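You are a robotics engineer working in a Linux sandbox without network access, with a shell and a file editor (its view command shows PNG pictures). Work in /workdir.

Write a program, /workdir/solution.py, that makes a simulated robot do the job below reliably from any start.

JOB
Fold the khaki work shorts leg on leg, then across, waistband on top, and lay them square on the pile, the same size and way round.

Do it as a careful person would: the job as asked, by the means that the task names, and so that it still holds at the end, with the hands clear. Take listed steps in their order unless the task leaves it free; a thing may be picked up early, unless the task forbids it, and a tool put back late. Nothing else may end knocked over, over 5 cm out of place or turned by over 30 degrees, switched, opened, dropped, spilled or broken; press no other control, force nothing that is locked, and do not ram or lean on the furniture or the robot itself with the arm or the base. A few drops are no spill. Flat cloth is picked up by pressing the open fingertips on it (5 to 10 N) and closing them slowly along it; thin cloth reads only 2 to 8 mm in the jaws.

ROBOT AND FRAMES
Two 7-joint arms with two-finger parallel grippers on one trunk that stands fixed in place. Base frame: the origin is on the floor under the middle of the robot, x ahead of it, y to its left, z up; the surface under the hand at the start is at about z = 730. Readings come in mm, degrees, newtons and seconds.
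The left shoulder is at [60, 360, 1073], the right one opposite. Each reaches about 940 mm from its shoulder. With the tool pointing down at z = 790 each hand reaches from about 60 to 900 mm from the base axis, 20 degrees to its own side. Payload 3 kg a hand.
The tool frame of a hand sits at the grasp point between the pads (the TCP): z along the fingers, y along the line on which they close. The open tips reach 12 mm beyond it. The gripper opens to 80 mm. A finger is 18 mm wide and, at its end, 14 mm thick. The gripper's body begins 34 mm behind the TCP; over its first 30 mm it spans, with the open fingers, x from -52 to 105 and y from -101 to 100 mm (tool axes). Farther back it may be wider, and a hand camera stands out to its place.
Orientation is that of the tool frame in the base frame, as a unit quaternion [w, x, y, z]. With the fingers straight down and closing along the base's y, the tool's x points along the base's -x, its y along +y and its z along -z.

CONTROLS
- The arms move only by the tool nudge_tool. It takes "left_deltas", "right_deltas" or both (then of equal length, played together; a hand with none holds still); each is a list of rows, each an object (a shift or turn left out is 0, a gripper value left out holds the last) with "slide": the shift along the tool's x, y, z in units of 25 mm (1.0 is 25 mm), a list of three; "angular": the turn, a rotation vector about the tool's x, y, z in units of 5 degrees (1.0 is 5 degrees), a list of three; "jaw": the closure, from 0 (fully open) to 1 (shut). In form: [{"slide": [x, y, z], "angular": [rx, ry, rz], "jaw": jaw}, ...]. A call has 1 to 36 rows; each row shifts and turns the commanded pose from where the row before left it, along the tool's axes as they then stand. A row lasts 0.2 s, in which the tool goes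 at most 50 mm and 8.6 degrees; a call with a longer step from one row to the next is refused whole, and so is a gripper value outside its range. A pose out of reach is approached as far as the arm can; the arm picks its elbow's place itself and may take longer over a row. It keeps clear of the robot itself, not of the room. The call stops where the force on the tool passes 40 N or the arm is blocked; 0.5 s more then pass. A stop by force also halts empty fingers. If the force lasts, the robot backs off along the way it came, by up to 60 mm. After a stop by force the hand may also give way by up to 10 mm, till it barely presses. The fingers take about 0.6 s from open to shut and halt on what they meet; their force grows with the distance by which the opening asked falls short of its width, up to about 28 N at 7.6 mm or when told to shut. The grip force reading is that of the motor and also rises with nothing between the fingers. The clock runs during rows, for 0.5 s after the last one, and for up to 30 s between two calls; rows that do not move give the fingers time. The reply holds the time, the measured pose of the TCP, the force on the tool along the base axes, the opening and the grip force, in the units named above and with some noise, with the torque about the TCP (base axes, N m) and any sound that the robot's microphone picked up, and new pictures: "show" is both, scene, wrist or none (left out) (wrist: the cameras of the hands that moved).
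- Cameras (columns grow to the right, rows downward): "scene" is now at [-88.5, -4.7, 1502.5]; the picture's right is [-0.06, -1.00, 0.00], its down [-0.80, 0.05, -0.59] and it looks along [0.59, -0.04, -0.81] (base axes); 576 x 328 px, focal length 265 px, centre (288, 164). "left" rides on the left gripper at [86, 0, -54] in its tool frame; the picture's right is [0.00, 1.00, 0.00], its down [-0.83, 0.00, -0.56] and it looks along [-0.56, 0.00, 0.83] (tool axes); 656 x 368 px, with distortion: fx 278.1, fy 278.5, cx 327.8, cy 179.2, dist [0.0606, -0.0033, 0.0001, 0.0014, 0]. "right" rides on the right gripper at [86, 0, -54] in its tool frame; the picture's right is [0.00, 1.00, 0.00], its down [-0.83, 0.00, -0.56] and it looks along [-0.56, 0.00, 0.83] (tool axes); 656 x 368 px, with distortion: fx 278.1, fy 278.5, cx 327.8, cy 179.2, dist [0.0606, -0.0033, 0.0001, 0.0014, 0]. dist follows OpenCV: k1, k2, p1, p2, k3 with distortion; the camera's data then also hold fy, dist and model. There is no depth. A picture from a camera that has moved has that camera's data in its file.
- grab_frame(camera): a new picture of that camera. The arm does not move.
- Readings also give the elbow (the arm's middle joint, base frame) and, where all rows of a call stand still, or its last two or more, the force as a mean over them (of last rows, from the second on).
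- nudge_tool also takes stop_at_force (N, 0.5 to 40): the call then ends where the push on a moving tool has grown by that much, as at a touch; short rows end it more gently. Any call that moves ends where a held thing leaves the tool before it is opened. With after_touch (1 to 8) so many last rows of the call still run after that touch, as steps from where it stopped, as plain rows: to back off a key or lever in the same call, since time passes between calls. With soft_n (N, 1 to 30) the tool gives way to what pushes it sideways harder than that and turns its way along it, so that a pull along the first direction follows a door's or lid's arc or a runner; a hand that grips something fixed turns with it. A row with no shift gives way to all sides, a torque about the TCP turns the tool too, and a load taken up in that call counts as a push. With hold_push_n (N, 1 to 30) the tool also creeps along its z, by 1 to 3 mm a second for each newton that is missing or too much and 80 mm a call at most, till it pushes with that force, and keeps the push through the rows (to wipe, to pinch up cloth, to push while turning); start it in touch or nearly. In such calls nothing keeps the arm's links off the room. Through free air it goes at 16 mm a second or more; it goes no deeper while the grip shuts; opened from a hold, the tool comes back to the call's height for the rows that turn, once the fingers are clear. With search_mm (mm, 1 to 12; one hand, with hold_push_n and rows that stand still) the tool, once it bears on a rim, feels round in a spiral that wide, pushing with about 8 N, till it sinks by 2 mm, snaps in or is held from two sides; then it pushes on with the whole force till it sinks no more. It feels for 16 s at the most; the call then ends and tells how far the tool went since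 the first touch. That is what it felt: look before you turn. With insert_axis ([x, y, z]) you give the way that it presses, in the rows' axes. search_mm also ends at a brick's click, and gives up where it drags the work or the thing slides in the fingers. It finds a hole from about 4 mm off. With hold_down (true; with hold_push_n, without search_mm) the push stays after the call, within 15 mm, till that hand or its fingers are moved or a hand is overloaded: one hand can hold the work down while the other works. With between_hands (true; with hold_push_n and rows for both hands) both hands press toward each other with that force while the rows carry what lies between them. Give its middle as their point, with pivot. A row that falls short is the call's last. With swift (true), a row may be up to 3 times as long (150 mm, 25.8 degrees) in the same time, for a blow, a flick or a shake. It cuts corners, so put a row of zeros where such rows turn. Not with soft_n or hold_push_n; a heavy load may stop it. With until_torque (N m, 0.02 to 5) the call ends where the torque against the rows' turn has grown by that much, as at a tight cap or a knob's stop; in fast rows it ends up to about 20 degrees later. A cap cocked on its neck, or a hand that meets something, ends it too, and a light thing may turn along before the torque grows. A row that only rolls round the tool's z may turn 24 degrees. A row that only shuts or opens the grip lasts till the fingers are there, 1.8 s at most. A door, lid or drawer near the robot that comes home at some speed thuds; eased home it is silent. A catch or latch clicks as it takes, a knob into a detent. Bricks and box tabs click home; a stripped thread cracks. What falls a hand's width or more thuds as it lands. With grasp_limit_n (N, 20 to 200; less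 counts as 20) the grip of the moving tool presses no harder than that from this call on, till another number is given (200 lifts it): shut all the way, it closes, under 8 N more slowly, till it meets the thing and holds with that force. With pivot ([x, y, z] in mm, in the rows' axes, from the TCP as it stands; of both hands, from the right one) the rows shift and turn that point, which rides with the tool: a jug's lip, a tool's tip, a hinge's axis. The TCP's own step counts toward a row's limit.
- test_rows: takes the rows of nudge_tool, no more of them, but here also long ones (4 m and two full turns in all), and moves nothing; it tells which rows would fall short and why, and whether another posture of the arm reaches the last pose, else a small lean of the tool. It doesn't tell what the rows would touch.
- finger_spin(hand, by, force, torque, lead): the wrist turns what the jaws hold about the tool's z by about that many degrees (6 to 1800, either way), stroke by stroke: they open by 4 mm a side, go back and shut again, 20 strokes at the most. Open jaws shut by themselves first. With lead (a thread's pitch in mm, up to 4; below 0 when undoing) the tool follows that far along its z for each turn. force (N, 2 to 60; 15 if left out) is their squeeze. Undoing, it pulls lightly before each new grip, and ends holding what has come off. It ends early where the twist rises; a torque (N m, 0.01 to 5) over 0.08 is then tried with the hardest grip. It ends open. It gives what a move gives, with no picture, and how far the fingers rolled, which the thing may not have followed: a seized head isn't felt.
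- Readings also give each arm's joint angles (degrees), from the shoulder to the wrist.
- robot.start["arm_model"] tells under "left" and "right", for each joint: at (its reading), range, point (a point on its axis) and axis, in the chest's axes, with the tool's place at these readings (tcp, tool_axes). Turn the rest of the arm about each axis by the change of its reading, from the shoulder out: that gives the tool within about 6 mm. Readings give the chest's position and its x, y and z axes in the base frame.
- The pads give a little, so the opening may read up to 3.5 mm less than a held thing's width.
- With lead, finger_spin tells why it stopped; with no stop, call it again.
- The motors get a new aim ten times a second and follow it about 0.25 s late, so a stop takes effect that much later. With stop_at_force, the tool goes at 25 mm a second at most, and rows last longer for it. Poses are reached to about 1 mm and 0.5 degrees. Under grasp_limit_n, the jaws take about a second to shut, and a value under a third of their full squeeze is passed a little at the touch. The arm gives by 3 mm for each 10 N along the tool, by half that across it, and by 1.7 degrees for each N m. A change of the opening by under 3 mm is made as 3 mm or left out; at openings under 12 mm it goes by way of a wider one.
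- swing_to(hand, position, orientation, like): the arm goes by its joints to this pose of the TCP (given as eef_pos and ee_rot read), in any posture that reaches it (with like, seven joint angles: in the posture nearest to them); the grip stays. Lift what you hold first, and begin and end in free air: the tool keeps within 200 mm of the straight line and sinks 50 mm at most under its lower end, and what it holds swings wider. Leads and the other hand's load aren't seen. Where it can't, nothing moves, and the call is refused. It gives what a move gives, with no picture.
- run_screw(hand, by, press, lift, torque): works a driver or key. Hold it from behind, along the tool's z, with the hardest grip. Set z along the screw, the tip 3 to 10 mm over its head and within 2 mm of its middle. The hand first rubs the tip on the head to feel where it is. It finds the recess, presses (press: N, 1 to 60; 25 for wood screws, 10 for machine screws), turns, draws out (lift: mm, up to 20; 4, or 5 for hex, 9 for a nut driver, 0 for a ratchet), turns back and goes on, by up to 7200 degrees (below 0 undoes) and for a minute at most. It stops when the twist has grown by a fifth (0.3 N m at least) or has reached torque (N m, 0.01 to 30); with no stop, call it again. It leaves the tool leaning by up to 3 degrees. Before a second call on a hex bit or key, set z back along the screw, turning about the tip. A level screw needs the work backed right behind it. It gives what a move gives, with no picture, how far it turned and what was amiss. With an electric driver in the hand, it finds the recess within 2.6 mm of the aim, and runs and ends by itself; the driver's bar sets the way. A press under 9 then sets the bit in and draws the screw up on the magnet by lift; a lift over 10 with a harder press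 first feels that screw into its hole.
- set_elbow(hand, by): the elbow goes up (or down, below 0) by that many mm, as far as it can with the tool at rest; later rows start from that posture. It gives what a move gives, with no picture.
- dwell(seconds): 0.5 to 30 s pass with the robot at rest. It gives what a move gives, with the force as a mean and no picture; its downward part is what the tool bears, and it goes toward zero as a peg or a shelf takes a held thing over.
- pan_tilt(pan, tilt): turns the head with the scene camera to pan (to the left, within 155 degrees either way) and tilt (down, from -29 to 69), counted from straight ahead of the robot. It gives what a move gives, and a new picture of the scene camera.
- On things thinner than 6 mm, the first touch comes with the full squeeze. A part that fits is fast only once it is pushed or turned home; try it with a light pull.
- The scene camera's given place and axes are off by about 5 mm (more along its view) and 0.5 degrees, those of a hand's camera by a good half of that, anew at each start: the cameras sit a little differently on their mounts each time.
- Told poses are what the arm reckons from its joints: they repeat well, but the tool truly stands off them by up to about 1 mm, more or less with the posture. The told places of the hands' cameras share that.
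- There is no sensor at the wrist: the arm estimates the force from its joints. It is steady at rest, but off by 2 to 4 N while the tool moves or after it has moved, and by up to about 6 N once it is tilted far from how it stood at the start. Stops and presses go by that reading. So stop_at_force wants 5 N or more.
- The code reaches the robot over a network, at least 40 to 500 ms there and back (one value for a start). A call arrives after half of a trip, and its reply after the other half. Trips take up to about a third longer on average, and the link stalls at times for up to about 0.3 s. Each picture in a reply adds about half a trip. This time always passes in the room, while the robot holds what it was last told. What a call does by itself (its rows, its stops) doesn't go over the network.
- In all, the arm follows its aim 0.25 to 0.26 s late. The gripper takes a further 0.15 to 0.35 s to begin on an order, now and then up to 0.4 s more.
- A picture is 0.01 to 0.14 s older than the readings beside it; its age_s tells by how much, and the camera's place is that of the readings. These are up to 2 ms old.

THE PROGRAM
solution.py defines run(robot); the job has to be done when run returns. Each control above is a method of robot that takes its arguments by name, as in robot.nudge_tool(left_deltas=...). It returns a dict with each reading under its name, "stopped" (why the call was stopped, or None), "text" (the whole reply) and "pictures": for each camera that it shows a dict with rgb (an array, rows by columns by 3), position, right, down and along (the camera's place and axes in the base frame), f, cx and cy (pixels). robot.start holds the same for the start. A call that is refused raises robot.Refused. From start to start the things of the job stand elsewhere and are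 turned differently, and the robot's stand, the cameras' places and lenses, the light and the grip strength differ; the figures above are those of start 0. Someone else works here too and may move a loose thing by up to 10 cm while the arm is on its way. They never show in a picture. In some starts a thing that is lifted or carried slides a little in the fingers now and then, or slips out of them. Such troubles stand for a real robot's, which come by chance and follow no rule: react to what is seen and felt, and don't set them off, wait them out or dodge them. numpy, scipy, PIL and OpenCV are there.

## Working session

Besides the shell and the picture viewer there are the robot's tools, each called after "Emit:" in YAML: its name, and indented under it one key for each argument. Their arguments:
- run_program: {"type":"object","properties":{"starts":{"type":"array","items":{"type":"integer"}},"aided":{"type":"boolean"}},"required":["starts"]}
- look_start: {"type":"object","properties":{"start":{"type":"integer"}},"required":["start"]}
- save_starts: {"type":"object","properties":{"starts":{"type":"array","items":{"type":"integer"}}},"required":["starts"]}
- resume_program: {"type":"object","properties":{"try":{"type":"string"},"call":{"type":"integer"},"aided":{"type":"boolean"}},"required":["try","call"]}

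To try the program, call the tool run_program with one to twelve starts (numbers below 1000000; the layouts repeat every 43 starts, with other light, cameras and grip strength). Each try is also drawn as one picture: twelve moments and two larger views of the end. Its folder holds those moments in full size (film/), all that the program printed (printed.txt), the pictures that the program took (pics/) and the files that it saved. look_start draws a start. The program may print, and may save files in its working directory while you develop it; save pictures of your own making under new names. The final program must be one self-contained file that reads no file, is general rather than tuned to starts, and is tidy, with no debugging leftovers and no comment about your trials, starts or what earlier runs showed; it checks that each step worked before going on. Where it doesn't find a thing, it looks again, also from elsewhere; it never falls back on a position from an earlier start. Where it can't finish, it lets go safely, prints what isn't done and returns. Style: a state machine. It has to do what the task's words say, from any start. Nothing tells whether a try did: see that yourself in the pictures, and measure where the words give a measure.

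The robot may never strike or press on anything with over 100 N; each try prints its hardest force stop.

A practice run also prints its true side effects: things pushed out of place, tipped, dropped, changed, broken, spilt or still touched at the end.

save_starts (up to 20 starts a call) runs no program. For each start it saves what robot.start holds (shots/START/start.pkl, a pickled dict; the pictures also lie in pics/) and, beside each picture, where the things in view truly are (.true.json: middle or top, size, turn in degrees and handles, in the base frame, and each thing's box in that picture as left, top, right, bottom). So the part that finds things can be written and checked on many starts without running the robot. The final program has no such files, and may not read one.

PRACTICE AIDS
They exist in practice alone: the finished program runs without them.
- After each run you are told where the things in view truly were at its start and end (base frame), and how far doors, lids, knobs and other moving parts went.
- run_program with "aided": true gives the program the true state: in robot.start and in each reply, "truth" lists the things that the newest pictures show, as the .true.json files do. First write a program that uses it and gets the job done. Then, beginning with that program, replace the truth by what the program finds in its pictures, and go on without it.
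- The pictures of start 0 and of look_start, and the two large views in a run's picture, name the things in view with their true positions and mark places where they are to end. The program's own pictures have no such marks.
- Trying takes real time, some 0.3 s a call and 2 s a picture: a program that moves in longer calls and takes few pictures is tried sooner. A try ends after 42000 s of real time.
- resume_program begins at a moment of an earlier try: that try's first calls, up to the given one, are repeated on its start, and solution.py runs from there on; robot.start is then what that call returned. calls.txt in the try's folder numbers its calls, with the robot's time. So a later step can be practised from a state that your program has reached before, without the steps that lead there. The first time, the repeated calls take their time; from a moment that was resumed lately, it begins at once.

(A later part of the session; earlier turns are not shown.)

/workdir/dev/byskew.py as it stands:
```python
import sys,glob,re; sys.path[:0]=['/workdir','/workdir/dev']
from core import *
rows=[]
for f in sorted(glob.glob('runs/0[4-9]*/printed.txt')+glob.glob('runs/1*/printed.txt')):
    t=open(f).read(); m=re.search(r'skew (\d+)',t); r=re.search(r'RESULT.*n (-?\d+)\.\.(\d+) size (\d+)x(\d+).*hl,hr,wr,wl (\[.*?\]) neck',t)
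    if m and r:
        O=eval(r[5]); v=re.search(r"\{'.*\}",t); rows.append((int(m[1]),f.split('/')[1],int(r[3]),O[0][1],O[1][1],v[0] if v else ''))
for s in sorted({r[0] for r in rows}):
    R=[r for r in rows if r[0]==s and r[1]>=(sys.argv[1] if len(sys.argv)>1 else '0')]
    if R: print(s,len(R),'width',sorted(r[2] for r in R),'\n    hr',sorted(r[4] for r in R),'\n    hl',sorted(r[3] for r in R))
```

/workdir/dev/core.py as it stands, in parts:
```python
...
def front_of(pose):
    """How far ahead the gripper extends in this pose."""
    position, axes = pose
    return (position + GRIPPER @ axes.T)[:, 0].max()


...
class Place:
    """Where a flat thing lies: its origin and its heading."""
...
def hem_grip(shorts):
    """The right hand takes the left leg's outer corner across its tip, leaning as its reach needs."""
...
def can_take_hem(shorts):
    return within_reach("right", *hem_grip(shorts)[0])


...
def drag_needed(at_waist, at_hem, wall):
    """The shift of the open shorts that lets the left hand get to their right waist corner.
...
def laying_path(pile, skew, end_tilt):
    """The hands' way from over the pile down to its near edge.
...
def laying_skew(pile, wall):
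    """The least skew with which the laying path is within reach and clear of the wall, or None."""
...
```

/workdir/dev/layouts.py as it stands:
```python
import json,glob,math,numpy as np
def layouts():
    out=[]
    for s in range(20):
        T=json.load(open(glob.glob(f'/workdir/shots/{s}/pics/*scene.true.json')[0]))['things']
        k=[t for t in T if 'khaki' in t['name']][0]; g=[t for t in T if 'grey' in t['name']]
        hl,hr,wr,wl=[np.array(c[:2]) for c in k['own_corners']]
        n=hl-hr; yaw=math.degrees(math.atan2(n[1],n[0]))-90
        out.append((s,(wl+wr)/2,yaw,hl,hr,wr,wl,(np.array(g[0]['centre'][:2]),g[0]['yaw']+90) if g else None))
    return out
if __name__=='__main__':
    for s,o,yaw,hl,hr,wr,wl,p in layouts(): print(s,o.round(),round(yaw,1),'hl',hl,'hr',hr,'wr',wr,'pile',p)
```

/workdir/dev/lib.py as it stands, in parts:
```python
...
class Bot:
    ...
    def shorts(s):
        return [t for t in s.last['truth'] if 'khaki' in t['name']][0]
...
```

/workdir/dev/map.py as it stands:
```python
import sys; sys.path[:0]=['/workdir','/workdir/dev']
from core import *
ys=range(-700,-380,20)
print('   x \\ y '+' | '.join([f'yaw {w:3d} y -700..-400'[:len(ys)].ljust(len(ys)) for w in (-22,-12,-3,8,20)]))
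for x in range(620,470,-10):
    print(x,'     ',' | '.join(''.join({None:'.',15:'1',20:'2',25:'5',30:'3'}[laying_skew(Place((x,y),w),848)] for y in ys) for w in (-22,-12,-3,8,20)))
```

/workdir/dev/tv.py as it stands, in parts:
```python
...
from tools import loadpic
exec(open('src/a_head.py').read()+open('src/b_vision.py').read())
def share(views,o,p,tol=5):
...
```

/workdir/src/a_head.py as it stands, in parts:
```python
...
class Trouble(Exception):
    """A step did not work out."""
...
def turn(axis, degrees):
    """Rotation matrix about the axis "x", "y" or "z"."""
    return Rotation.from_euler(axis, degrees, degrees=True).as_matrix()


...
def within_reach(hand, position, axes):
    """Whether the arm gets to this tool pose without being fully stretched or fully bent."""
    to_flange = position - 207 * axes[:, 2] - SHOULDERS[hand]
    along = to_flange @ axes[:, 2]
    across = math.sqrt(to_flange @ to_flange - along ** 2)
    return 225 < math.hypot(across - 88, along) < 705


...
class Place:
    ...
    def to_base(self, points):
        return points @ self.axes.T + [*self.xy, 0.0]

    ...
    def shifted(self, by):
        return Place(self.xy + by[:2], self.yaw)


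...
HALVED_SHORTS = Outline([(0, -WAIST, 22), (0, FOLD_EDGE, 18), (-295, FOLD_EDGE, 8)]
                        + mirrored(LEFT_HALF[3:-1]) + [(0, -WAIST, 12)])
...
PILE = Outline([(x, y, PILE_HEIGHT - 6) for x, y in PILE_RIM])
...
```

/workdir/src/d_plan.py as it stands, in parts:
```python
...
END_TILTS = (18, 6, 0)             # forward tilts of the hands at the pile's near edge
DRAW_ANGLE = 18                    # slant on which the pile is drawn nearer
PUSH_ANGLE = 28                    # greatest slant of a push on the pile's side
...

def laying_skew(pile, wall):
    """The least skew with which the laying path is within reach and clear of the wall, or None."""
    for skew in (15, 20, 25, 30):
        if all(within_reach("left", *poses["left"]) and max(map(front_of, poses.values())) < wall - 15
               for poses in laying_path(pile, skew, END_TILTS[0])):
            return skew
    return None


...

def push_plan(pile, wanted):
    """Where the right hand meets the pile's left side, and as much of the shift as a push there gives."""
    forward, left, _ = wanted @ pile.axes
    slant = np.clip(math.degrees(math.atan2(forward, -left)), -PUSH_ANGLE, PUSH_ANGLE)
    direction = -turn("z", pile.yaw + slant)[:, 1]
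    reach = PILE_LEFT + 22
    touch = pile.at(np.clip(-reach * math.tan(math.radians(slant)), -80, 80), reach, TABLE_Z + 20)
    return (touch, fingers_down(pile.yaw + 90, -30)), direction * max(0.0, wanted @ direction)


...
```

```bash
cd /workdir && for s in 17 34 3 8; do echo == $s; cut -c1-260 runs/083_start$s/printed.txt; done; python3 dev/map.py; cat dev/core.py; cat dev/build.sh
```

```text
== 17
take_corners 31.2 w 4.0 2.5 f 20.5 20.5
   drag [ 0. 25.]
   fold q (10, 45, -2, 108, -8, 13, 18) (67, 62, 6, 66, -3, 57, 29)
   RIGHT_HEM (771, 97) 8.2 sh 0.91 err (2, -3) moved (30, -14)
   ! 75.1 ['stopped in row 1 (right hand): the force on the tool passed its limit at 40 N (the readings are from after the stop); the commanded pose is now the measured one']
draw_pile: stopped in row 1 (right hand): the force on the tool passed its limit at 40 N (the readings are from after the stop); the commanded pose is now the measured one
   OPEN_SHORTS NONE
   HALVED_SHORTS (774, 96) 6.9 sh 0.97 TRUE yaw 7.6 at (772, 95) wl-wr (-5, -9, 18) hl-hr (5, 3, 11) neck (-1, -19, 753) top 758
draw_pile: the pile does not come within reach
   drawn (3, 0, 0) overhang (0, 0)
Not done: folding the legs; laying the shorts on the pile
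== 34
take_corners 37.8 w 3.0 2.9 f 26.2 6.9
   drag [  0. 210.]
   fold q (-2, 49, 2, 99, -9, 18, 11) (76, 74, -7, 51, -7, 37, 37)
   RIGHT_HEM (811, 180) 7.6 sh 1.00 err (2, -1) moved (18, -13)
   HALVED_SHORTS (809, 174) 7.2 sh 0.97 TRUE yaw 6.2 at (812, 169) wl-wr (1, 12, 17) hl-hr (7, 14, 13) neck (3, -4, 738) top 761
   shut 8.7 13.7 f 17.0 26.5
take_across 125.0 w 8.1 12.0 f 15.8 21.6
   wall 896.0 pile [ 553. -485.] -15.4 skew 30 drawn (-42, 185)
   feel 0.0 0.0
   FULL_PILE (546, -486) -15.6 sh 0.76 err (-10, 0) -0.6
   q (-93, -46, 76, 118, 21, 73, -101)
RESULT 153.4 a -133..138 n -124..152 size 276x271 top 803 C [(-133, -124, 768), (75, -119, 770), (138, 152, 774), (-122, 146, 790)] hl,hr,wr,wl [(-3, -108, 763), (66, -112, 763), (136, -42, 767), (132, -33, 782)] neck (138, 152, 774)
   FULL_PILE (574, -670) -20.5 sh 0.77 err (-10, 1) -0.5
   drawn (-14, 1, 0) overhang (-7, -1)
Done.
== 3
take_corners 33.1 w 3.1 2.9 f 30.1 30.5
   drag [  0. 125.]
   fold q (10, 44, -2, 108, -8, 13, 19) (68, 63, 5, 66, -2, 57, 29)
   RIGHT_HEM (761, 107) 9.6 sh 0.88 err (2, -1) moved (30, -15)
   HALVED_SHORTS (767, 85) 6.8 sh 0.98 TRUE yaw 7.8 at (763, 92) wl-wr (1, -6, 15) hl-hr (7, 7, 15) neck (4, -12, 743) top 762
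   shut 7.4 11.5 f 24.4 21.0
take_across 116.5 w 7.4 8.5 f 24.3 24.5
   wall 850.0 pile [ 559.6 -530.9] -1.9 skew 25 drawn (-23, 140)
   feel 0.0 0.2
   FULL_PILE (555, -533) -0.9 sh 0.88 err (-7, -1) 1.1
   q (-19, -8, 13, 123, -26, 65, -83)
RESULT 143.3 a -127..140 n -153..162 size 315x267 top 801 C [(-124, 143, 788), (-127, -130, 775), (40, -153, 768), (132, 162, 777)] hl,hr,wr,wl [(14, -117, 763), (40, -153, 768), (140, -23, 765), (135, -32, 781)] neck (132, 162, 777)
   FULL_PILE (588, -669) 1.9 sh 0.90 err (-7, -2) 0.9
   drawn (10, 5, 0) overhang (-5, -2)
Done.
== 8
take_corners 47.0 w 6.2 3.4 f 8.8 5.8
   drag [0. 0.]
   fold q (9, 44, -3, 110, -4, 11, 14) (70, 70, 4, 53, -1, 63, 30)
   RIGHT_HEM (767, 117) 5.5 sh 0.86 err (0, 2) moved (17, 0)
   HALVED_SHORTS (762, 113) 5.6 sh 0.99 TRUE yaw 5.5 at (765, 113) wl-wr (3, 9, 16) hl-hr (9, 18, 12) neck (1, -6, 738) top 756
   shut 10.8 10.8 f 20.0 19.1
take_across 153.7 w 8.2 9.1 f 14.3 15.7
   wall 848.0 pile [ 567.1 -441.8] -17.9 skew 25 drawn (-21, 52)
   feel 0.0 0.0
   FULL_PILE (561, -445) -17.0 sh 0.74 err (-10, -3) 0.0
   q (39, -1, -34, 113, -24, 79, -61)
RESULT 183.2 a -145..144 n -156..153 size 309x289 top 795 C [(-145, -132, 778), (54, -156, 766), (139, 153, 778), (-125, 150, 775)] hl,hr,wr,wl [(11, -149, 764), (54, -156, 766), (144, -39, 765), (133, -32, 781)] neck (139, 153, 778)
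   FULL_PILE (559, -496) -20.6 sh 0.71 err (-11, -2) 0.4
   drawn (-23, 1, 0) overhang (-6, -3)
Done.
   x \ y yaw -22 y -700.. | yaw -12 y -700.. | yaw  -3 y -700.. | yaw   8 y -700.. | yaw  20 y -700..
620       ................ | ................ | ................ | ................ | ................
610       ................ | ................ | ................ | ................ | ................
600       ................ | ................ | ................ | ................ | ..........333333
590       ................ | ................ | ................ | ................ | ..........333333
580       ................ | ................ | ................ | ................ | ..........555555
570       ................ | .............222 | ............1111 | .........3333333 | .........5555555
560       .............333 | ..........355211 | .........5221111 | ........51111111 | .........2222222
550       ............3355 | ..........352211 | ........55211111 | ........11111111 | .........1111111
540       ............3555 | .........3552111 | ........52211111 | ........11111111 | .........1111111
530       ...........33522 | .........3522111 | ........52111111 | ........11111111 | .........1111111
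520       ...........35521 | ........35521111 | .......322111111 | .......311111111 | ........11111111
510       ..........335221 | ........35221111 | .......521111111 | .......111111111 | ........11111111
500       ..........355211 | .......335211111 | .......521111111 | .......111111111 | ........11111111
490       ..........352211 | .......352211111 | .......221111111 | .......111111111 | ........11111111
480       .........3552111 | .......352111111 | ......3211111111 | .......111111111 | ........11111111
"""Fold the khaki shorts leg on leg, then across, and lay them square on the pile.

The left leg is folded onto the right one by its two outer corners. Both hands then pinch the
piece along the line of the cross fold, lift it so that it hangs double, and lay it down on the
pile from the far edge to the near one. A pile that the left hand cannot reach is drawn nearer
first and pushed back to its place afterwards.

Lengths are in mm, angles in degrees, forces in N. A garment's own frame has x toward its
waistband and y to the left.
"""
import contextlib
import math

import cv2
import numpy as np
from scipy.spatial.transform import Rotation

HANDS = ("left", "right")
TABLE_Z = 730
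UP = np.array([0.0, 0.0, 1.0])
SHOULDERS = {"left": np.array([60.0, 360.0, 1073.0]), "right": np.array([60.0, -360.0, 1073.0])}
GRIPPER = np.array([(x, y, z) for x in (-52, 105) for y in (-101, 101) for z in (-34, -100)]
                   + [(0, -54, 12), (0, 54, 12)])


class Trouble(Exception):
    """A step did not work out."""


class CutShort(Trouble):
    """A move ended early, out of reach or because the cloth left a hand."""


# ---------------------------------------------------------------- geometry

def turn(axis, degrees):
    """Rotation matrix about the axis "x", "y" or "z"."""
    return Rotation.from_euler(axis, degrees, degrees=True).as_matrix()


def fingers_down(yaw=0.0, lean=0.0):
    """Tool axes with the hand camera facing the heading yaw and the tips leaning that way."""
    return turn("z", yaw) @ turn("y", -lean) @ np.diag([-1.0, 1.0, -1.0])


def within_reach(hand, position, axes):
    """Whether the arm gets to this tool pose without being fully stretched or fully bent."""
    to_flange = position - 207 * axes[:, 2] - SHOULDERS[hand]
    along = to_flange @ axes[:, 2]
    across = math.sqrt(to_flange @ to_flange - along ** 2)
    return 225 < math.hypot(across - 88, along) < 705


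def front_of(pose):
    """How far ahead the gripper extends in this pose."""
    position, axes = pose
    return (position + GRIPPER @ axes.T)[:, 0].max()


def moved(pose, by):
    return pose[0] + by, pose[1]


class Place:
    """Where a flat thing lies: its origin and its heading."""

    def __init__(self, xy, yaw):
        self.xy = np.array(xy[:2], float)
        self.yaw = float(yaw)
        self.axes = turn("z", yaw)

    def at(self, x, y, z=0.0):
        """A point of the thing's own frame, in the base frame."""
        return self.axes @ [x, y, z] + [*self.xy, 0.0]

    def to_base(self, points):
        return points @ self.axes.T + [*self.xy, 0.0]

    def to_own(self, points):
        return (points - np.array([*self.xy, 0.0])) @ self.axes

    def shifted(self, by):
        return Place(self.xy + by[:2], self.yaw)


class Outline:
    """Evenly spread points on a thing's rim, given anticlockwise as (x, y, height over the table)."""

    SPACING = 5.0

    def __init__(self, corners):
        corners = np.array(corners, float) + [0, 0, TABLE_Z]
        points, normals = [], []
        for start, end in zip(corners, corners[1:]):
            dx, dy = (end - start)[:2]
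            length = math.hypot(dx, dy)
            count = max(1, round(length / self.SPACING))
            points += [start + (end - start) * (i + 0.5) / count for i in range(count)]
            normals += [[dy / length, -dx / length, 0.0]] * count
        self.points, self.normals = np.array(points), np.array(normals)


def mirrored(corners):
    return [(x, -y, height) for x, y, height in reversed(corners)]


# The open shorts, from the middle of the waistband.
LENGTH, WAIST, HEM = 479, 196, 317
LEFT_HALF = [(0, 0, 4), (0, 140, 6), (0, WAIST, 13), (-44, 199, 9), (-101, 233, 5), (-167, 260, 4),
             (-217, 273, 4), (-287, 285, 4), (-319, 302, 4), (-LENGTH, HEM, 4), (-LENGTH, 190, 4),
             (-LENGTH, 31, 4), (-307, 14, 4), (-295, 0, 4)]
OPEN_SHORTS = Outline(LEFT_HALF + mirrored(LEFT_HALF)[1:])
LEFT_WAIST, RIGHT_WAIST = Outline(LEFT_HALF[:6]), Outline(mirrored(LEFT_HALF[:6]))
LEFT_HEM, RIGHT_HEM = Outline(LEFT_HALF[8:11]), Outline(mirrored(LEFT_HALF[8:11]))

# The shorts folded leg on leg, in the same frame.
FOLD_EDGE = -7
HALVED_SHORTS = Outline([(0, -WAIST, 22), (0, FOLD_EDGE, 18), (-295, FOLD_EDGE, 8)]
                        + mirrored(LEFT_HALF[3:-1]) + [(0, -WAIST, 12)])

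# The pile, from its middle: the waistband lies at the far edge, the legs show on the right.
PILE_HEIGHT = 32
PILE_FAR, PILE_NEAR, PILE_LEFT, PILE_RIGHT = 139, -136, 153, -150
PILE_RIM = [(134, -37), (PILE_FAR + 5, PILE_LEFT), (-131, PILE_LEFT + 3), (PILE_NEAR, -118),
            (-103, -135), (48, PILE_RIGHT), (65, -132), (64, -56), (92, -39), (134, -37)]
PILE = Outline([(x, y, PILE_HEIGHT - 6) for x, y in PILE_RIM])
FULL_PILE = Outline([(x, y, PILE_HEIGHT + 15) for x, y in PILE_RIM])


# ---------------------------------------------------------------- vision

class View:
    """One picture, which tells for points of the room whether bare table shows there."""

    def __init__(self, picture, on_hand):
        self.camera = picture
        self.blur = 5 if on_hand else 14
        logs = np.log(cv2.GaussianBlur(picture["rgb"].astype(np.float32), (0, 0), 0.8) + 3)
        self.redness = logs[..., 0] - logs[..., 1]
        self.blueness = logs[..., 2] - logs[..., 1]
        self.wood_level = self._wood_level()

    def _wood_level(self):
        """The redness that parts the wood from cloth in this light."""
        values = self.redness.clip(-0.15, 0.6)
        level = 0.2
        for _ in range(10):
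            low, high = values[values <= level], values[values > level]
            if min(len(low), len(high)) < 100:
                break
            level = min((np.median(low) + np.median(high)) / 2, np.median(low) + 0.16)
        return level

    def sample(self, image, points):
        """The image's values where the points (rows by columns by 3) show, NaN out of sight."""
        camera = self.camera
        rays = points - np.array(camera["position"])
        depth = np.maximum(rays @ np.array(camera["along"]), 1e-3)
        x, y = rays @ np.array(camera["right"]) / depth, rays @ np.array(camera["down"]) / depth
        k1, k2, p1, p2, k3 = camera.get("dist", [0] * 5)
        r2 = np.minimum(x * x + y * y, 4.0)
        gain = 1 + r2 * (k1 + r2 * (k2 + r2 * k3))
        column = camera["cx"] + camera["f"] * (x * gain + 2 * p1 * x * y + p2 * (r2 + 2 * x * x))
        row = camera["cy"] + camera.get("fy", camera["f"]) * (
            y * gain + 2 * p2 * x * y + p1 * (r2 + 2 * y * y))
        column, row = (np.where(r2 < 4.0, v, -9).astype(np.float32) for v in (column, row))
        return cv2.remap(image, column, row, cv2.INTER_LINEAR, borderValue=math.nan)

    def wood(self, points):
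        """1 where the table shows, -1 where something else does, 0 out of sight."""
        return np.nan_to_num(np.tanh((self.sample(self.redness, points) - self.wood_level) / 0.04))

    def khaki(self, points):
        """Where cloth shows that is not as blue as the grey and blue shorts of the pile."""
        wood_blueness = np.median(self.blueness[self.redness > self.wood_level])
        return (self.wood(points) < 0) & (self.sample(self.blueness, points) < wood_blueness + 0.25)


def search(view, outline, guess, spread, twist):
    """The place near the guess at which the outline best parts cloth from wood."""
    cell, band = 3.0, (0.5 * view.blur, view.blur, 1.5 * view.blur)
    middle = outline.points.mean(axis=0)
    radius = int(np.linalg.norm(outline.points - middle, axis=1).max() / cell) + 9
    steps = np.arange(-radius - int(spread / cell), radius + int(spread / cell) + 1) * cell
    grid = np.stack(np.meshgrid(steps, steps, [0.0], indexing="ij"), axis=-1)[:, :, 0]
    centre = guess.to_base(middle)
    wood = view.wood(grid + centre).astype(np.float32)
    best_score, best = -math.inf, guess
    for yaw in guess.yaw + np.linspace(-twist, twist, 2 * math.ceil(twist / 2.5) + 1):
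        axes = turn("z", yaw)
        kernel = np.zeros((2 * radius + 1, 2 * radius + 1), np.float32)
        for offset in band + tuple(-v for v in band):
            cells = (outline.points - middle + offset * outline.normals) @ axes.T / cell
            rows, columns = np.round(cells[:, :2].T).astype(int) + radius
            np.add.at(kernel, (rows, columns), np.sign(offset))
        scores = cv2.matchTemplate(wood, kernel, cv2.TM_CCORR)
        if scores.max() > best_score:
            row, column = np.unravel_index(scores.argmax(), scores.shape)
            found = centre + grid[row + radius, column + radius]
            best_score, best = scores.max(), Place(found - axes @ middle, yaw)
    return best


def rim_offsets(view, outline, place, window):
    """How far outside each point of the outline the cloth ends; NaN where no rim shows."""
    side = view.blur
    offsets = np.arange(-window - side, window + side) + 0.5
    normals = outline.normals @ place.axes.T
    wood = view.wood(place.to_base(outline.points)[:, None] + offsets[:, None] * normals[:, None])
    sums = np.pad(wood.cumsum(axis=1), ((0, 0), (1, 0)))
    steps = (sums[:, 2 * side:] - 2 * sums[:, side:-side] + sums[:, :-2 * side]) / (2 * side)
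    return np.where(steps.max(axis=1) > 0.6, steps.argmax(axis=1) - window, np.nan)


def locate(views, outline, guess, spread, twist, share=0.5):
    """The outline's place in the views, or None if less than this share of it is seen to fit."""
    place = search(views[0], outline, guess, spread, twist)
    middle = outline.points.mean(axis=0)
    arms = outline.points - middle
    levers = arms[:, 0] * outline.normals[:, 1] - arms[:, 1] * outline.normals[:, 0]
    effects = np.tile(np.column_stack([outline.normals[:, :2], levers / 100]), (len(views), 1))
    for window in (14, 14, 10, 10, 10):
        offsets = np.concatenate([rim_offsets(view, outline, place, window) for view in views])
< truncated lines 300-627 >
    """Where the right hand meets the pile's left side, and as much of the shift as a push there gives."""
    forward, left, _ = wanted @ pile.axes
    slant = np.clip(math.degrees(math.atan2(forward, -left)), -PUSH_ANGLE, PUSH_ANGLE)
    direction = -turn("z", pile.yaw + slant)[:, 1]
    reach = PILE_LEFT + 22
    touch = pile.at(np.clip(-reach * math.tan(math.radians(slant)), -80, 80), reach, TABLE_Z + 20)
    return (touch, fingers_down(pile.yaw + 90, -30)), direction * max(0.0, wanted @ direction)


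def view_of_pile(pile):
    """The right hand's pose that puts its camera straight over the pile."""
    axes = fingers_down(pile.yaw + 90, -25)
    return pile.at(0, 0, TABLE_Z + 470) - axes @ [86, 0, -54], axes


# ---------------------------------------------------------------- the job

class Job:
    """The state machine. Each state does one step, checks it and returns the next state."""

    MAX_TROUBLES = 5
    MAX_MOVES = 4

    def __init__(self, robot):
        self.robot = robot
        self.arms = Arms(robot)
        self.shorts = self.at_waist = self.at_hem = self.fold = None
        self.pile = self.pile_by_head = self.skew = self.near_edge = None
        self.drawn, self.overhang = np.zeros(3), np.zeros(2)
        self.slides = self.draws = self.pushes = 0
        self.way_here = []
        self.laid = False
        self.undone = ["folding the legs", "laying the shorts on the pile"]

    def run(self):
        state, troubles = self.survey, 0
        while state:
            try:
                state = state()
            except (Trouble, self.robot.Refused) as trouble:
                print(f"{state.__name__}: {trouble}")
                troubles += 1
                self.let_go()
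                state = self.survey if troubles < self.MAX_TROUBLES else self.finish

    def let_go(self):
        """Set down what the hands hold where they took it, open them and lift them clear."""
        arms, way_here, self.way_here = self.arms, self.way_here, []
        with contextlib.suppress(self.robot.Refused):
            if way_here:
                arms.retrace(way_here)
        with contextlib.suppress(Trouble, self.robot.Refused):
            arms.set_jaws(HANDS, [60, 60])
            arms.move({hand: moved(arms.pose(hand), [-15, 0, max(0, 900 - arms.pose(hand)[0][2])])
                       for hand in HANDS}, slack=math.inf)

    def overviews(self):
        """Views of the table from one place after another."""
        for pan in (HEAD_PAN, 0, -35):
            yield self.arms.head_view(pan)
        for hand, y in (("left", 100), ("right", -450)):
            self.arms.travel({**PARKED, hand: (np.array([480.0, y, 1180.0]), fingers_down(0, -20))})
            yield self.arms.view(hand)

    def survey(self):
        """Find the wall, the pile and the shorts, and go on from how the shorts lie."""
        arms = self.arms
        arms.travel(PARKED)
        if self.laid:
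            return self.return_pile if self.pushes else self.check_laying
        arms.wall = find_wall(arms.view("right")) or find_wall(arms.view("left"))
        pile = spread = halved = None
        for view in self.overviews():
            arms.wall = arms.wall or find_wall(view)
            pile = pile or locate([view], PILE, TABLE_RIGHT, 300, 50, share=0.7)
            spread = spread or locate([view], OPEN_SHORTS, TABLE_MIDDLE, 300, 40, share=0.8)
            if not spread and not halved:
                halved = locate([view], HALVED_SHORTS, TABLE_MIDDLE, 300, 40, share=0.8)
            if arms.wall and pile and (spread or halved):
                self.pile, self.shorts = pile, spread or halved
                return self.take_corners if spread else self.bring_pile
        print("survey: the wall, the pile or the flat shorts were not found")
        return self.return_pile

    def corner_seen(self, hand, outline, guess):
        place = locate([self.arms.view(hand)], outline, guess, 60, 10, share=0.25)
        if not place:
            raise Trouble(f"the {hand} hand does not see its corner of the shorts")
        return place

    def check_grips(self, thickness=1.0):
        for hand in HANDS:
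            if not self.arms.holds_cloth(hand, thickness):
                raise Trouble(f"the {hand} hand does not hold the cloth")

    def take_corners(self):
        """Pinch the left leg's hem corner and then the waistband's left end."""
        arms, shorts = self.arms, self.shorts
        waist, (hem, _) = waist_grip(shorts), hem_grip(shorts)
        arms.swing("right", (np.array([430.0, 100.0, 930.0]), hem[1]))
        arms.move({"left": moved(waist, shorts.axes @ [-20, 0, 100]),
                   "right": moved(hem, shorts.axes @ [13, -15, 100])}, step=40, slack=math.inf)
        self.at_hem = self.corner_seen("right", LEFT_HEM, shorts)
        if not can_take_hem(self.at_hem):
            return self.bring_shorts
        hem, _ = hem_grip(self.at_hem)
        arms.pinch({"right": hem}, CORNER_BITE, push=7, rows=3)
        arms.move({"right": hem})
        self.at_waist = self.corner_seen("left", LEFT_WAIST, shorts)
        waist = waist_grip(self.at_waist)
        arms.pinch({"left": waist}, CORNER_BITE, push=7, rows=3)
        arms.move({"left": moved(waist, 6 * UP), "right": moved(hem, 8 * UP)}, step=2)
        self.check_grips()
        return self.draw_shorts

    def bring_shorts(self):
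        """Slide the shorts to the right, for the right hand to reach their left hem corner."""
        shorts = self.shorts
        self.slides += 1
        if self.slides > self.MAX_MOVES:
            print("bring_shorts: the shorts do not come within reach")
            return self.return_pile
        gap = next((y for y in range(0, 60, 5) if can_take_hem(self.at_hem.shifted([0, -y]))), 60)
        presses = {"left": (shorts.at(-90, -120, TABLE_Z + 22), fingers_down(shorts.yaw, 10)),
                   "right": (shorts.at(-400, -220, TABLE_Z + 22), fingers_down(shorts.yaw))}
        self.arms.travel({hand: moved(pose, 150 * UP) for hand, pose in presses.items()})
        self.arms.slide(presses, np.array([0, -gap - 40, 0]), sink=1)
        return self.survey

    def draw_shorts(self):
        """Slide the shorts by the held corners till the left hand can reach across them."""
        shift = drag_needed(self.at_waist, self.at_hem, self.arms.wall)
        at_waist, at_hem = self.at_waist.shifted(shift), self.at_hem.shifted(shift)
        hem, lean = hem_grip(at_hem)
        if shift.any():
            self.arms.move({"left": moved(waist_grip(at_waist), 6 * UP), "right": moved(hem, 8 * UP)},
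                           step=12, slack=25)
            self.check_grips()
        left = self.shorts.axes[:, 1]
        self.fold = LegFold(at_waist.shifted(WAIST_GATHER * left), at_hem.shifted(HEM_GATHER * left), lean)
        return self.fold_over

    def fold_over(self):
        """Carry the corners most of the way over and look for the other hem corner."""
        fold = self.fold
        self.way_here = [fold.poses(0), *fold.arc(0, 1)]
        self.arms.move(*fold.arc(0, 2 / 3))
        self.check_grips()
        self.fold = fold.corrected(self.corner_seen("right", RIGHT_HEM, fold.hem))
        return self.land_corners

    def land_corners(self):
        """Set the corners down on their mates and let them go."""
        arms, fold = self.arms, self.fold
        arms.move(*fold.arc(2 / 3, 1), slack=20)
        self.way_here = []
        arms.set_jaws(HANDS, [40])
        arms.set_jaws(["right"], [80])
        end, axes = fold.poses(1), turn("z", fold.yaw)
        arms.move({"left": moved(end["left"], axes @ [0, 0, 50]),
                   "right": moved(end["right"], axes @ [-10, -15, 50])}, slack=40)
        arms.travel({"left": moved(end["left"], [-120, 60, 180]),
                     "right": (np.array([450.0, -200.0, 930.0]), end["right"][1])})
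        self.shorts = Place(fold.waist.xy, fold.yaw)
        return self.bring_pile

    def look_at_pile(self):
        """Measure the pile from above, from one place after another till it is found."""
        outline, share = (FULL_PILE, 0.4) if self.laid else (PILE, 0.6)
        for offset in ([0, 0, 0], [0, -60, 40], [-50, 40, 40]):
            self.arms.travel({**PARKED, "right": moved(view_of_pile(self.pile), offset)})
            pile = locate([self.arms.view("right")], outline, self.pile, 110, 20, share)
            if pile:
                self.pile = pile.shifted(-self.overhang)
                return
        raise Trouble("the pile was not found")

    def follow_pile(self, shift):
        """Keep count of how far the pile is from its place after it was given this shift."""
        expected = self.pile = self.pile.shifted(shift)
        self.drawn += shift
        self.look_at_pile()
        self.drawn[:2] += self.pile.xy - expected.xy

    def pile_seen_by_head(self):
        return locate([self.arms.head_view(HEAD_PAN)], PILE, self.pile, 130, 20, share=0.6)

    def bring_pile(self):
        """Measure the pile and see whether the shorts can be laid on it where it is."""
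        self.look_at_pile()
        if not laying_skew(self.pile, self.arms.wall):
            return self.draw_pile
        self.pile_by_head = self.pile_seen_by_head()
        return self.take_across

    def draw_pile(self):
        """Slide the pile nearer under the fingertips."""
        arms, pile = self.arms, self.pile
        self.draws += 1
        if self.draws > self.MAX_MOVES:
            print("draw_pile: the pile does not come within reach")
            return self.return_pile
        shift = pile_shift_needed(pile, arms.wall)
        press = pile.at(-5, 5, TABLE_Z + PILE_HEIGHT + 19), fingers_down(pile.yaw + 90)
        arms.slide({"right": press}, 1.1 * shift, sink=4)
        self.follow_pile(shift)
        return self.bring_pile

    def take_across(self):
        """Check the first fold, pinch all layers along the cross fold and lift them."""
        arms, shorts = self.arms, self.shorts
        arms.swing("right", (shorts.at(-CROSS_FOLD, -270, 1050), fingers_down(shorts.yaw + 90)))
        arms.swing("left", (shorts.at(-CROSS_FOLD, 0, 1050), fingers_down(shorts.yaw - 90)))
        shorts = locate([arms.view(hand) for hand in HANDS], HALVED_SHORTS, shorts, 110, 15, share=0.6)
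        if not shorts:
            raise Trouble("the legs do not lie on each other")
        self.undone = ["laying the shorts on the pile"]
        arms.move(cross_grips(shorts, 120), step=40)
        arms.pinch(cross_grips(shorts, 30), 80, push=10, rows=12)
        arms.move(cross_grips(shorts, 55), step=4)
        self.check_grips(BOTH_LEGS)
        self.way_here = [cross_grips(shorts, 55), cross_grips(shorts, 320)]
        arms.move(cross_grips(shorts, 320), step=25)
        self.check_grips()
        return self.carry_to_pile

    def carry_to_pile(self):
        """See whether the pile is still in its place, and carry the hanging shorts over it."""
        arms = self.arms
        before, now = self.pile_by_head, self.pile_seen_by_head()
        if before and now and np.linalg.norm(now.xy - before.xy) > 15:
            self.pile = Place(self.pile.xy + now.xy - before.xy, self.pile.yaw + now.yaw - before.yaw)
        self.skew = laying_skew(self.pile, arms.wall)
        if not self.skew:
            raise Trouble("the pile has been moved out of reach")
        arms.move(laying_path(self.pile, self.skew, END_TILTS[0])[0], step=25)
        self.check_grips()
        return self.lay_on_pile

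    def lay_on_pile(self):
        """Lay the shorts down; where the wrists run out of room they tilt less."""
        arms = self.arms
        self.way_here, self.laid = [], True
        for end_tilt in END_TILTS:
            path = laying_path(self.pile, self.skew, end_tilt)
            with contextlib.suppress(CutShort):
                arms.move(*path[min(arms.nearest(path) + 1, len(path) - 1):], step=20)
                break
        self.near_edge = path[-1]
        return self.release_fold

    def release_fold(self):
        """Open the hands and draw them back. A hand that then still feels cloth sets it down again."""
        arms, holding = self.arms, self.near_edge
        for opening in (40, 80, 80):
            arms.set_jaws(holding, [opening] * 2)
            arms.move({hand: moved(pose, 20 * UP - 60 * pose[1][:, 2]) for hand, pose in holding.items()},
                      slack=math.inf)
            arms.set_jaws(holding, [0, 0])
            holding = {hand: pose for hand, pose in holding.items() if arms.holds_cloth(hand)}
            if not holding:
                break
            arms.move(holding, step=15, slack=math.inf)
        else:
            raise Trouble("the cloth clings to a hand")
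        for hand in reversed(HANDS):
            away = self.pile.axes @ [60, 80 if hand == "left" else -20, 170]
            arms.move({hand: moved(self.near_edge[hand], away)}, opening=80, slack=math.inf)
        return self.check_laying

    def check_laying(self):
        """See from above whether the shorts cover the pile and keep within its edges."""
        self.arms.travel({**PARKED, "right": view_of_pile(self.pile)})
        view = self.arms.view("right")
        self.undone = [] if lies_square(view, self.pile) else ["squaring the shorts with the pile's edges"]
        top = locate([view], FULL_PILE, self.pile, 110, 20, share=0.4)
        if top:
            self.overhang = (top.xy - self.pile.xy).clip(-25, 25)  # later looks go by the khaki's rim
        return self.return_pile

    def return_pile(self):
        """Push a pile that was drawn nearer back to its place, by the side of its lowest garment."""
        arms = self.arms
        if np.linalg.norm(self.drawn) < 25 or self.pushes >= self.MAX_MOVES:
            return self.finish
        touch, way = push_plan(self.pile, -self.drawn)
        distance = np.linalg.norm(way)
        if distance < 12:
            return self.finish
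        self.pushes += 1
        start, back = (moved(touch, way * share) for share in (-30 / distance, 1 - 30 / distance))
        arms.travel({**PARKED, "right": moved(start, 130 * UP)})
        arms.move({"right": start})
        arms.move({"right": moved(touch, way)}, step=8)
        arms.move({"right": back}, {"right": moved(back, 130 * UP)})
        self.follow_pile(way)
        return self.return_pile

    def finish(self):
        """Take the hands clear and tell what is left undone."""
        with contextlib.suppress(Trouble, self.robot.Refused):
            self.arms.travel(PARKED)
        if np.linalg.norm(self.drawn) > 45:
            self.undone.append("putting the pile back in its place")
        print("Not done: " + "; ".join(self.undone) if self.undone else "Done.")


def run(robot):
    Job(robot).run()
#!/bin/bash
cd /workdir; cat src/[a-e]_*.py "$@" > solution.py; python3 -m py_compile solution.py
cat src/[a-e]_*.py > dev/core.py
```

```bash
cd /workdir && python3 - <<'E'
import sys; sys.path[:0]=['/workdir','/workdir/dev']
from core import *
from layouts import layouts
L=[(s,p[0],p[1],900 if o[0]>805 else 850) for s,o,yaw,hl,hr,wr,wl,p in layouts() if p]
L+=[(22,(601,-516),5,900),(23,(576,-533),-6,850),(25,(651,-471),-17,900),(26,(499,-563),6,850),(27,(538,-513),14,850),(28,(481,-519),12,850),(29,(512,-569),-2,850),(30,(512,-454),10,850),(31,(518,-537),-18,850),(32,(524,-515),-10,850),(33,(605,-466),23,900),(34,(599,-671),-4,900),(35,(509,-521),-6,850),(36,(555,-587),-9,850),(37,(516,-550),5,850)]
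for s,xy,yaw,wall in L:
    print(s,np.round(xy[:2]),round(yaw),wall,laying_skew(Place(np.array(xy[:2])-[3,0],yaw),wall-3))
E
ls shots | tr '\n' ' '
```

```text
0 [ 455. -535.] 1 850 15
1 [ 472. -564.] 0 850 15
2 [ 580. -552.] -9 850 None
3 [ 584. -673.] -3 850 None
4 [ 560. -548.] -1 850 None
5 [ 561. -528.] -6 900 30
7 [ 563. -534.] -4 850 30
8 [ 592. -495.] -21 850 None
10 [ 568. -570.] -10 900 None
11 [ 648. -508.] 2 900 None
12 [ 480. -546.] -11 850 25
13 [ 552. -502.] 16 850 15
14 [ 481. -522.] -13 900 20
15 [ 586. -595.] 2 850 None
16 [ 548. -415.] 17 900 15
17 [ 588. -574.] -22 850 None
18 [ 541. -542.] 24 850 None
19 [ 556. -546.] 2 850 None
22 [ 601 -516] 5 900 25
23 [ 576 -533] -6 850 None
25 [ 651 -471] -17 900 None
26 [ 499 -563] 6 850 15
27 [ 538 -513] 14 850 15
28 [ 481 -519] 12 850 15
29 [ 512 -569] -2 850 None
30 [ 512 -454] 10 850 15
31 [ 518 -537] -18 850 None
32 [ 524 -515] -10 850 25
33 [ 605 -466] 23 900 15
34 [ 599 -671] -4 900 None
35 [ 509 -521] -6 850 20
36 [ 555 -587] -9 850 None
37 [ 516 -550] 5 850 15
0 1 10 11 12 13 14 15 16 17 18 19 2 3 4 5 6 7 8 9 
```

```bash
cd /workdir && python3 - <<'E'
import sys; sys.path[:0]=['/workdir','/workdir/dev']
from core import *
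for yaw,sk in ((-22,25),(-22,20),(-3,15),(-3,20),(8,15),(20,15)):
    P=Place((560,-440),yaw); path=laying_path(P,sk,18)
    print(yaw,sk,'L',[int(front_of(p['left'])) for p in path[:5]],'R',[int(front_of(p['right'])) for p in path[:5]],'Lx',[int(p['left'][0][0]) for p in path[:4]],'z',[int(p['left'][0][2]) for p in path[:4]])
E
python3 dev/byskew.py 055; grep -h "wall " runs/0[5-8]*/printed.txt | awk '{print $2}' | sort | uniq -c | tr '\n' ' '
```

```text
-22 25 L [842, 837, 801, 772, 741] R [812, 807, 764, 714, 660] Lx [740, 735, 695, 655] z [1035, 1000, 961, 922]
-22 20 L [857, 852, 813, 779, 745] R [806, 801, 757, 705, 653] Lx [745, 740, 699, 657] z [1041, 1006, 965, 925]
-3 15 L [784, 779, 740, 709, 675] R [816, 811, 766, 713, 658] Lx [700, 695, 654, 614] z [1045, 1010, 969, 927]
-3 20 L [765, 760, 724, 698, 669] R [827, 822, 779, 726, 669] Lx [691, 686, 648, 611] z [1041, 1006, 965, 925]
8 15 L [724, 720, 684, 657, 627] R [830, 826, 785, 738, 689] Lx [665, 660, 622, 586] z [1045, 1010, 969, 927]
20 15 L [670, 666, 634, 611, 587] R [835, 830, 795, 758, 717] Lx [623, 619, 585, 554] z [1045, 1010, 969, 927]
15 9 width [287, 299, 300, 300, 311, 312, 312, 316, 321] 
    hr [-166, -157, -155, -155, -147, -144, -144, -142, 768] 
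    hl [-155, -154, -151, -141, -141, -139, -139, -133, 701]
20 2 width [309, 331] 
    hr [-177, -160] 
    hl [-157, -149]
25 9 width [288, 299, 309, 313, 315, 321, 322, 326, 329] 
    hr [-172, -164, -164, -159, -159, -156, -153, -139, -124] 
    hl [-149, -147, -146, -138, -134, -128, -117, -109, -101]
30 9 width [276, 292, 298, 304, 311, 315, 322, 327, 338] 
    hr [-174, -173, -165, -163, -149, -142, -137, -129, -112] 
    hl [-161, -157, -156, -142, -136, -126, -108, -107, -107]
      3 846.0       3 848.0       7 850       4 850.0       1 852.0       4 896.0       2 898.0       3 900       1 900.0       1 954.0 
```

```bash
cd /workdir && grep -l "wall 954" runs/*/printed.txt; cat dev/layouts.py | head -30; grep -h "HALVED_SHORTS (" runs/0[4-8]*/printed.txt /dev/null | wc -l; for f in runs/0[4-8]*/printed.txt; do a=$(grep -m1 "HALVED_SHORTS (" $f | cut -c1-42); [ -n "$a" ] && echo "${f:5:12} $a"; done | awk '{k=$1; sub(/.*start/,"",k); sub(/\/.*/,"",k); L[k%43]=$3" "$4" "$5} END{for(k in L) printf "%s:%s; ",k,L[k]}'
```

```text
runs/063_start5/printed.txt
import json,glob,math,numpy as np
def layouts():
    out=[]
    for s in range(20):
        T=json.load(open(glob.glob(f'/workdir/shots/{s}/pics/*scene.true.json')[0]))['things']
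        k=[t for t in T if 'khaki' in t['name']][0]; g=[t for t in T if 'grey' in t['name']]
        hl,hr,wr,wl=[np.array(c[:2]) for c in k['own_corners']]
        n=hl-hr; yaw=math.degrees(math.atan2(n[1],n[0]))-90
        out.append((s,(wl+wr)/2,yaw,hl,hr,wr,wl,(np.array(g[0]['centre'][:2]),g[0]['yaw']+90) if g else None))
    return out
if __name__=='__main__':
    for s,o,yaw,hl,hr,wr,wl,p in layouts(): print(s,o.round(),round(yaw,1),'hl',hl,'hr',hr,'wr',wr,'pile',p)
37
0:(770, 87) 7.5; 1:(766, 137) 9.6; 3:(767, 85) 6.8; 4:(770, 86) 7.8; 5:(837, 147) 8.1; 7:(769, 82) 6.6; 8:(762, 113) 5.6; 9:(758, 82) 0.9; 11:(811, 168) 7.8; 12:(769, 94) 7.0; 14:(788, 130) 9.1; 16:(807, 122) 5.6; 17:(774, 96) 6.9; 22:(811, 159) 7.0; 23:(764, 89) 7.2; 25:(814, 164) 5.7; 31:(766, 90) 7.3; 33:(820, 124) 2.3; 34:(809, 174) 7.2; 
```

```bash
cd /workdir && cp -r src src_old4 && python3 - <<'E'
import re
p='src/d_plan.py'; t=open(p).read()
a=t.index('def laying_skew'); b=t.index('def push_plan')
t=t[:a]+'''def can_lay(pile, skew, wall):
    """Whether the laying path is within reach, and the wall holds it back by a few mm at the most."""
    return all(within_reach("left", *poses["left"]) and max(map(front_of, poses.values())) < wall
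               for poses in laying_path(pile, skew, END_TILTS[0]))


def laying_skew(pile, wall):
    """The least skew with which the shorts can be laid on the pile, or None."""
    return next((skew for skew in SKEWS if can_lay(pile, skew, wall)), None)


def pile_shift_needed(pile, shorts, wall):
    """A short shift of the pile, to the left and nearer, that allows a small skew of the laying.

    It stops short of the halved shorts. It keeps to the slant as far as it can, since a push on
    the pile's side undoes only that.
    """
    way, rim = turn("z", pile.yaw + DRAW_ANGLE)[:, 1], shorts.to_base(HALVED_SHORTS.points)[:, :2]
    choices = [(distance, nearer) for distance in range(10, 300, 10) for nearer in range(0, 31, 5)]
    shifts = [distance * way - [nearer, 0, 0]
              for distance, nearer in sorted(choices, key=lambda choice: choice[0] + 4 * choice[1])]
    shifts = [shift for shift in shifts
              if cdist(pile.shifted(shift).to_base(PILE.points)[:, :2], rim).min() > 15]
    for skew in SKEWS[1:]:
        if can_lay(pile, skew, wall):
            return np.zeros(3)
        for shift in shifts:
            if can_lay(pile.shifted(shift - SHORTFALL), skew, wall):
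                return shift
    raise Trouble("the pile is too far away")


'''+t[b:]
t=t.replace('''DRAW_ANGLE = 18 ''','''SKEWS = (15, 20, 25, 30)           # of the hanging shorts; the greater, the more their hems tuck in
SHORTFALL = np.array([-6, 10, 0])  # by how much a drawn pile may stay behind the hand
DRAW_ANGLE = 18 ''')
open(p,'w').write(t)
p='src/a_head.py'; t=open(p).read()
t=t.replace('from scipy.spatial.transform','from scipy.spatial.distance import cdist\nfrom scipy.spatial.transform')
open(p,'w').write(t)
E
dev/build.sh; cat > dev/draw3.py <<'E'
import sys,time; sys.path[:0]=['/workdir','/workdir/dev']
from core import *
from layouts import layouts
L=[(s,p[0],p[1],900 if o[0]>805 else 850) for s,o,yaw,hl,hr,wr,wl,p in layouts() if p]
L+=[(22,(601,-516),5,900),(23,(576,-533),-6,850),(25,(651,-471),-17,900),(26,(499,-563),6,850),(27,(538,-513),14,850),(28,(481,-519),12,850),(29,(512,-569),-2,850),(30,(512,-454),10,850),(31,(518,-537),-18,850),(32,(524,-515),-10,850),(33,(605,-466),23,900),(34,(599,-671),-4,900),(35,(509,-521),-6,850),(36,(555,-587),-9,850),(37,(516,-550),5,850),(99,(620,-690),-15,900),(98,(580,-690),10,850),(97,(600,-600),-18,850),(96,(590,-690),-24,850),(95,(600,-600),24,850)]
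def rest(pile,s):
    if np.linalg.norm(s)<25: return np.linalg.norm(s)
    _,w=push_plan(Place(pile.xy,pile.yaw-2),-s); f,l,_=w@pile.axes
    return np.linalg.norm(s+pile.axes@[0.75*f,l,0])
for s,xy,yaw,wall in L:
    P=Place(np.array(xy)-[1,0],yaw); S=Place((768,88),7) if wall==850 else Place((812,160),7); wall-=2
    t=time.time()
    try: n=pile_shift_needed(P,S,wall)
    except Trouble as e: print(s,P.xy,yaw,e); continue
    if n.any(): Q=P.shifted(n); print(s,P.xy.round(),round(yaw),wall,'skew',laying_skew(P,wall),'->',laying_skew(Q,wall),'shift',n[:2].round(),'to',Q.xy.round(),'rest',round(rest(P,n)),'gap',round(cdist(Q.to_base(PILE.points)[:,:2],S.to_base(HALVED_SHORTS.points)[:,:2]).min()),f'{time.time()-t:.1f}s')
E
python3 dev/draw3.py
```

```text
2 [ 579. -552.] -9 848 skew None -> 20 shift [-16.  99.] to [ 563. -453.] rest 8 gap 22 0.1s
3 [ 583. -673.] -3 848 skew None -> 20 shift [-44. 164.] to [ 539. -509.] rest 13 gap 79 0.1s
4 [ 559. -548.] -1 848 skew None -> 20 shift [-12.  38.] to [ 547. -510.] rest 3 gap 84 0.0s
5 [ 560. -528.] -6 898 skew 30 -> 20 shift [-10.  49.] to [ 550. -479.] rest 4 gap 109 0.0s
7 [ 562. -534.] -4 848 skew 30 -> 20 shift [-12.  49.] to [ 550. -485.] rest 4 gap 57 0.0s
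8 [ 591. -495.] -21.0 the pile is too far away
10 [ 567. -570.] -10 898 skew None -> 20 shift [-15. 109.] to [ 552. -461.] rest 8 gap 87 0.1s
11 [ 647. -508.] 2 898 skew None -> 15 shift [-27.  75.] to [ 620. -433.] rest 6 gap 90 0.1s
12 [ 479. -546.] -11 848 skew 25 -> 20 shift [-4. 30.] to [ 475. -516.] rest 2 gap 63 0.0s
15 [ 585. -595.] 2 848 skew None -> 20 shift [-27.  75.] to [ 558. -520.] rest 6 gap 101 0.1s
17 [ 587. -574.] -22.0 the pile is too far away
18 [ 540. -542.] 24 848 skew None -> 15 shift [-27.  30.] to [ 513. -512.] rest 3 gap 96 0.0s
19 [ 555. -546.] 2 848 skew None -> 20 shift [-7. 19.] to [ 548. -527.] rest 20 gap 106 0.0s
22 [ 600. -516.] 5 898 skew 30 -> 20 shift [-8. 18.] to [ 592. -498.] rest 20 gap 153 0.0s
23 [ 575. -533.] -6 848 skew None -> 20 shift [-15.  68.] to [ 560. -465.] rest 5 gap 36 0.1s
25 [ 650. -471.] -17 898 skew None -> 30 shift [-26.  80.] to [ 624. -391.] rest 22 gap 30 0.2s
29 [ 511. -569.] -2 848 skew None -> 20 shift [-8. 29.] to [ 503. -540.] rest 2 gap 103 0.1s
31 [ 517. -537.] -18 848 skew None -> 25 shift [ 0. 60.] to [ 517. -477.] rest 5 gap 28 0.1s
32 [ 523. -515.] -10 848 skew 25 -> 20 shift [-4. 30.] to [ 519. -485.] rest 2 gap 43 0.0s
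34 [ 598. -671.] -4 898 skew None -> 20 shift [-46. 184.] to [ 552. -487.] rest 15 gap 119 0.1s
36 [ 554. -587.] -9 848 skew None -> 20 shift [-17. 109.] to [ 537. -478.] rest 8 gap 41 0.1s
99 [ 619. -690.] -15 898 skew None -> 20 shift [-40. 290.] to [ 579. -400.] rest 28 gap 29 0.2s
98 [ 579. -690.] 10 848 skew None -> 15 shift [-75. 141.] to [ 504. -549.] rest 12 gap 134 0.1s
97 [ 599. -600.] -18 the pile is too far away
96 [ 589. -690.] -24 the pile is too far away
95 [ 599. -600.] 24 848 skew None -> 15 shift [-80.  89.] to [ 519. -511.] rest 9 gap 97 0.1s
```

```bash
cd /workdir && ls -d runs/*start17 runs/*start8 runs/*start60 runs/*start51 2>/dev/null | tr '\n' ' '; grep -H "wall .* drawn" runs/0[4-8]*/printed.txt | grep -v "drawn (0, 0)" | sed 's/printed.txt: *//; s/runs\///' | cut -c1-120; grep -H "drag " runs/*start17/printed.txt runs/*start8/printed.txt | tail -8
```

```text
runs/021_start17 runs/021_start8 runs/028_start17 runs/034_start17 runs/035_start17 runs/045_start17 runs/045_start8 runs/058_start17 runs/083_start17 runs/083_start8 045_start11/wall 896.0 pile [ 617.5 -490.2] -0.0 skew 30 drawn (-28, 20)
045_start17/wall 852.0 pile [ 560.9 -446.9] -23.0 skew 30 drawn (-30, 128)
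045_start3/wall 850.0 pile [ 521.5 -554.6] -2.2 skew 20 drawn (-61, 117)
045_start8/wall 848.0 pile [ 563.  -424.4] -19.0 skew 25 drawn (-25, 70)
058_start17/wall 852.0 pile [ 570.1 -455.5] -20.5 skew 30 drawn (-20, 118)
080_start23/wall 846.0 pile [ 560.6 -513.7] -7.0 skew 30 drawn (-12, 18)
080_start34/wall 896.0 pile [ 515.3 -545.1] -7.7 skew 25 drawn (-80, 127)
083_start3/wall 850.0 pile [ 559.6 -530.9] -1.9 skew 25 drawn (-23, 140)
083_start31/wall 848.0 pile [ 520.8 -497.2] -19.2 skew 30 drawn (4, 39)
083_start34/wall 896.0 pile [ 553. -485.] -15.4 skew 30 drawn (-42, 185)
083_start8/wall 848.0 pile [ 567.1 -441.8] -17.9 skew 25 drawn (-21, 52)
runs/028_start17/printed.txt:   drag [ 0. 35.]
runs/034_start17/printed.txt:   drag [ 0. 35.]
runs/035_start17/printed.txt:   drag [ 0. 35.]
runs/045_start17/printed.txt:   drag [ 0. 35.]
runs/058_start17/printed.txt:   drag [ 0. 35.]
runs/083_start17/printed.txt:   drag [ 0. 25.]
runs/045_start8/printed.txt:   drag [0. 0.]
runs/083_start8/printed.txt:   drag [0. 0.]
```

```bash
cd /workdir && python3 - <<'E'
import sys; sys.path[:0]=['/workdir','/workdir/dev']
from core import *
from layouts import layouts
for s,o,yaw,hl,hr,wr,wl,p in layouts():
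    S=Place(o,yaw); wall=900 if o[0]>805 else 850
    d=drag_needed(S,S,wall)
    m=max([y for y in range(-60,400,5) if can_take_hem(S.shifted([d[0],y]))] or [None])
    print(s,o.round(),round(yaw,1),'drag',d[:2],'max',m,'lean',hem_grip(S.shifted(d))[1], 'pile',None if not p else (p[0].round(),round(p[1])))
E
```

```text
0 [774. -19.] 3.0 drag [  0. 110.] max 175 lean 0 pile (array([ 455., -535.]), 1)
1 [776. 110.] 7.9 drag [-15.   0.] max 100 lean -6 pile (array([ 472., -564.]), 0)
2 [774.  31.] 3.0 drag [ 0. 55.] max 125 lean -6 pile (array([ 580., -552.]), -9)
3 [774. -69.] 3.0 drag [  0. 155.] max 225 lean -6 pile (array([ 584., -673.]), -3)
4 [774. -19.] 3.0 drag [  0. 110.] max 175 lean 0 pile (array([ 560., -548.]), -1)
5 [858.  96.] 3.4 drag [-25.  50.] max 50 lean 21 pile (array([ 561., -528.]), -6)
6 [824. -19.] 3.0 drag [-20. 165.] max 170 lean 21 pile None
7 [774.  31.] 3.0 drag [ 0. 55.] max 125 lean -6 pile (array([ 563., -534.]), -4)
8 [774.  81.] 3.0 drag [0. 5.] max 75 lean -6 pile (array([ 592., -495.]), -21)
9 [764. 128.] 0.6 drag [0. 0.] max 5 lean 17 pile None
10 [818.  78.] 2.4 drag [-10.  65.] max 65 lean 21 pile (array([ 568., -570.]), -10)
11 [824.  81.] 3.0 drag [-20.  65.] max 70 lean 21 pile (array([ 648., -508.]), 2)
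12 [774.  31.] 3.0 drag [ 0. 55.] max 125 lean -6 pile (array([ 480., -546.]), -11)
13 [769. 136.] 4.5 drag [0. 0.] max 40 lean 6 pile (array([ 552., -502.]), 16)
14 [816.  74.] 3.2 drag [-10.  75.] max 75 lean 21 pile (array([ 481., -522.]), -13)
15 [774. -69.] 3.0 drag [  0. 155.] max 225 lean -6 pile (array([ 586., -595.]), 2)
16 [824. 131.] 3.0 drag [-20.  15.] max 20 lean 21 pile (array([ 548., -415.]), 17)
17 [774.  31.] 3.0 drag [ 0. 55.] max 125 lean -6 pile (array([ 588., -574.]), -22)
18 [774.  31.] 3.0 drag [ 0. 55.] max 125 lean -6 pile (array([ 541., -542.]), 24)
19 [774.  31.] 3.0 drag [ 0. 60.] max 125 lean 0 pile (array([ 556., -546.]), 2)
```

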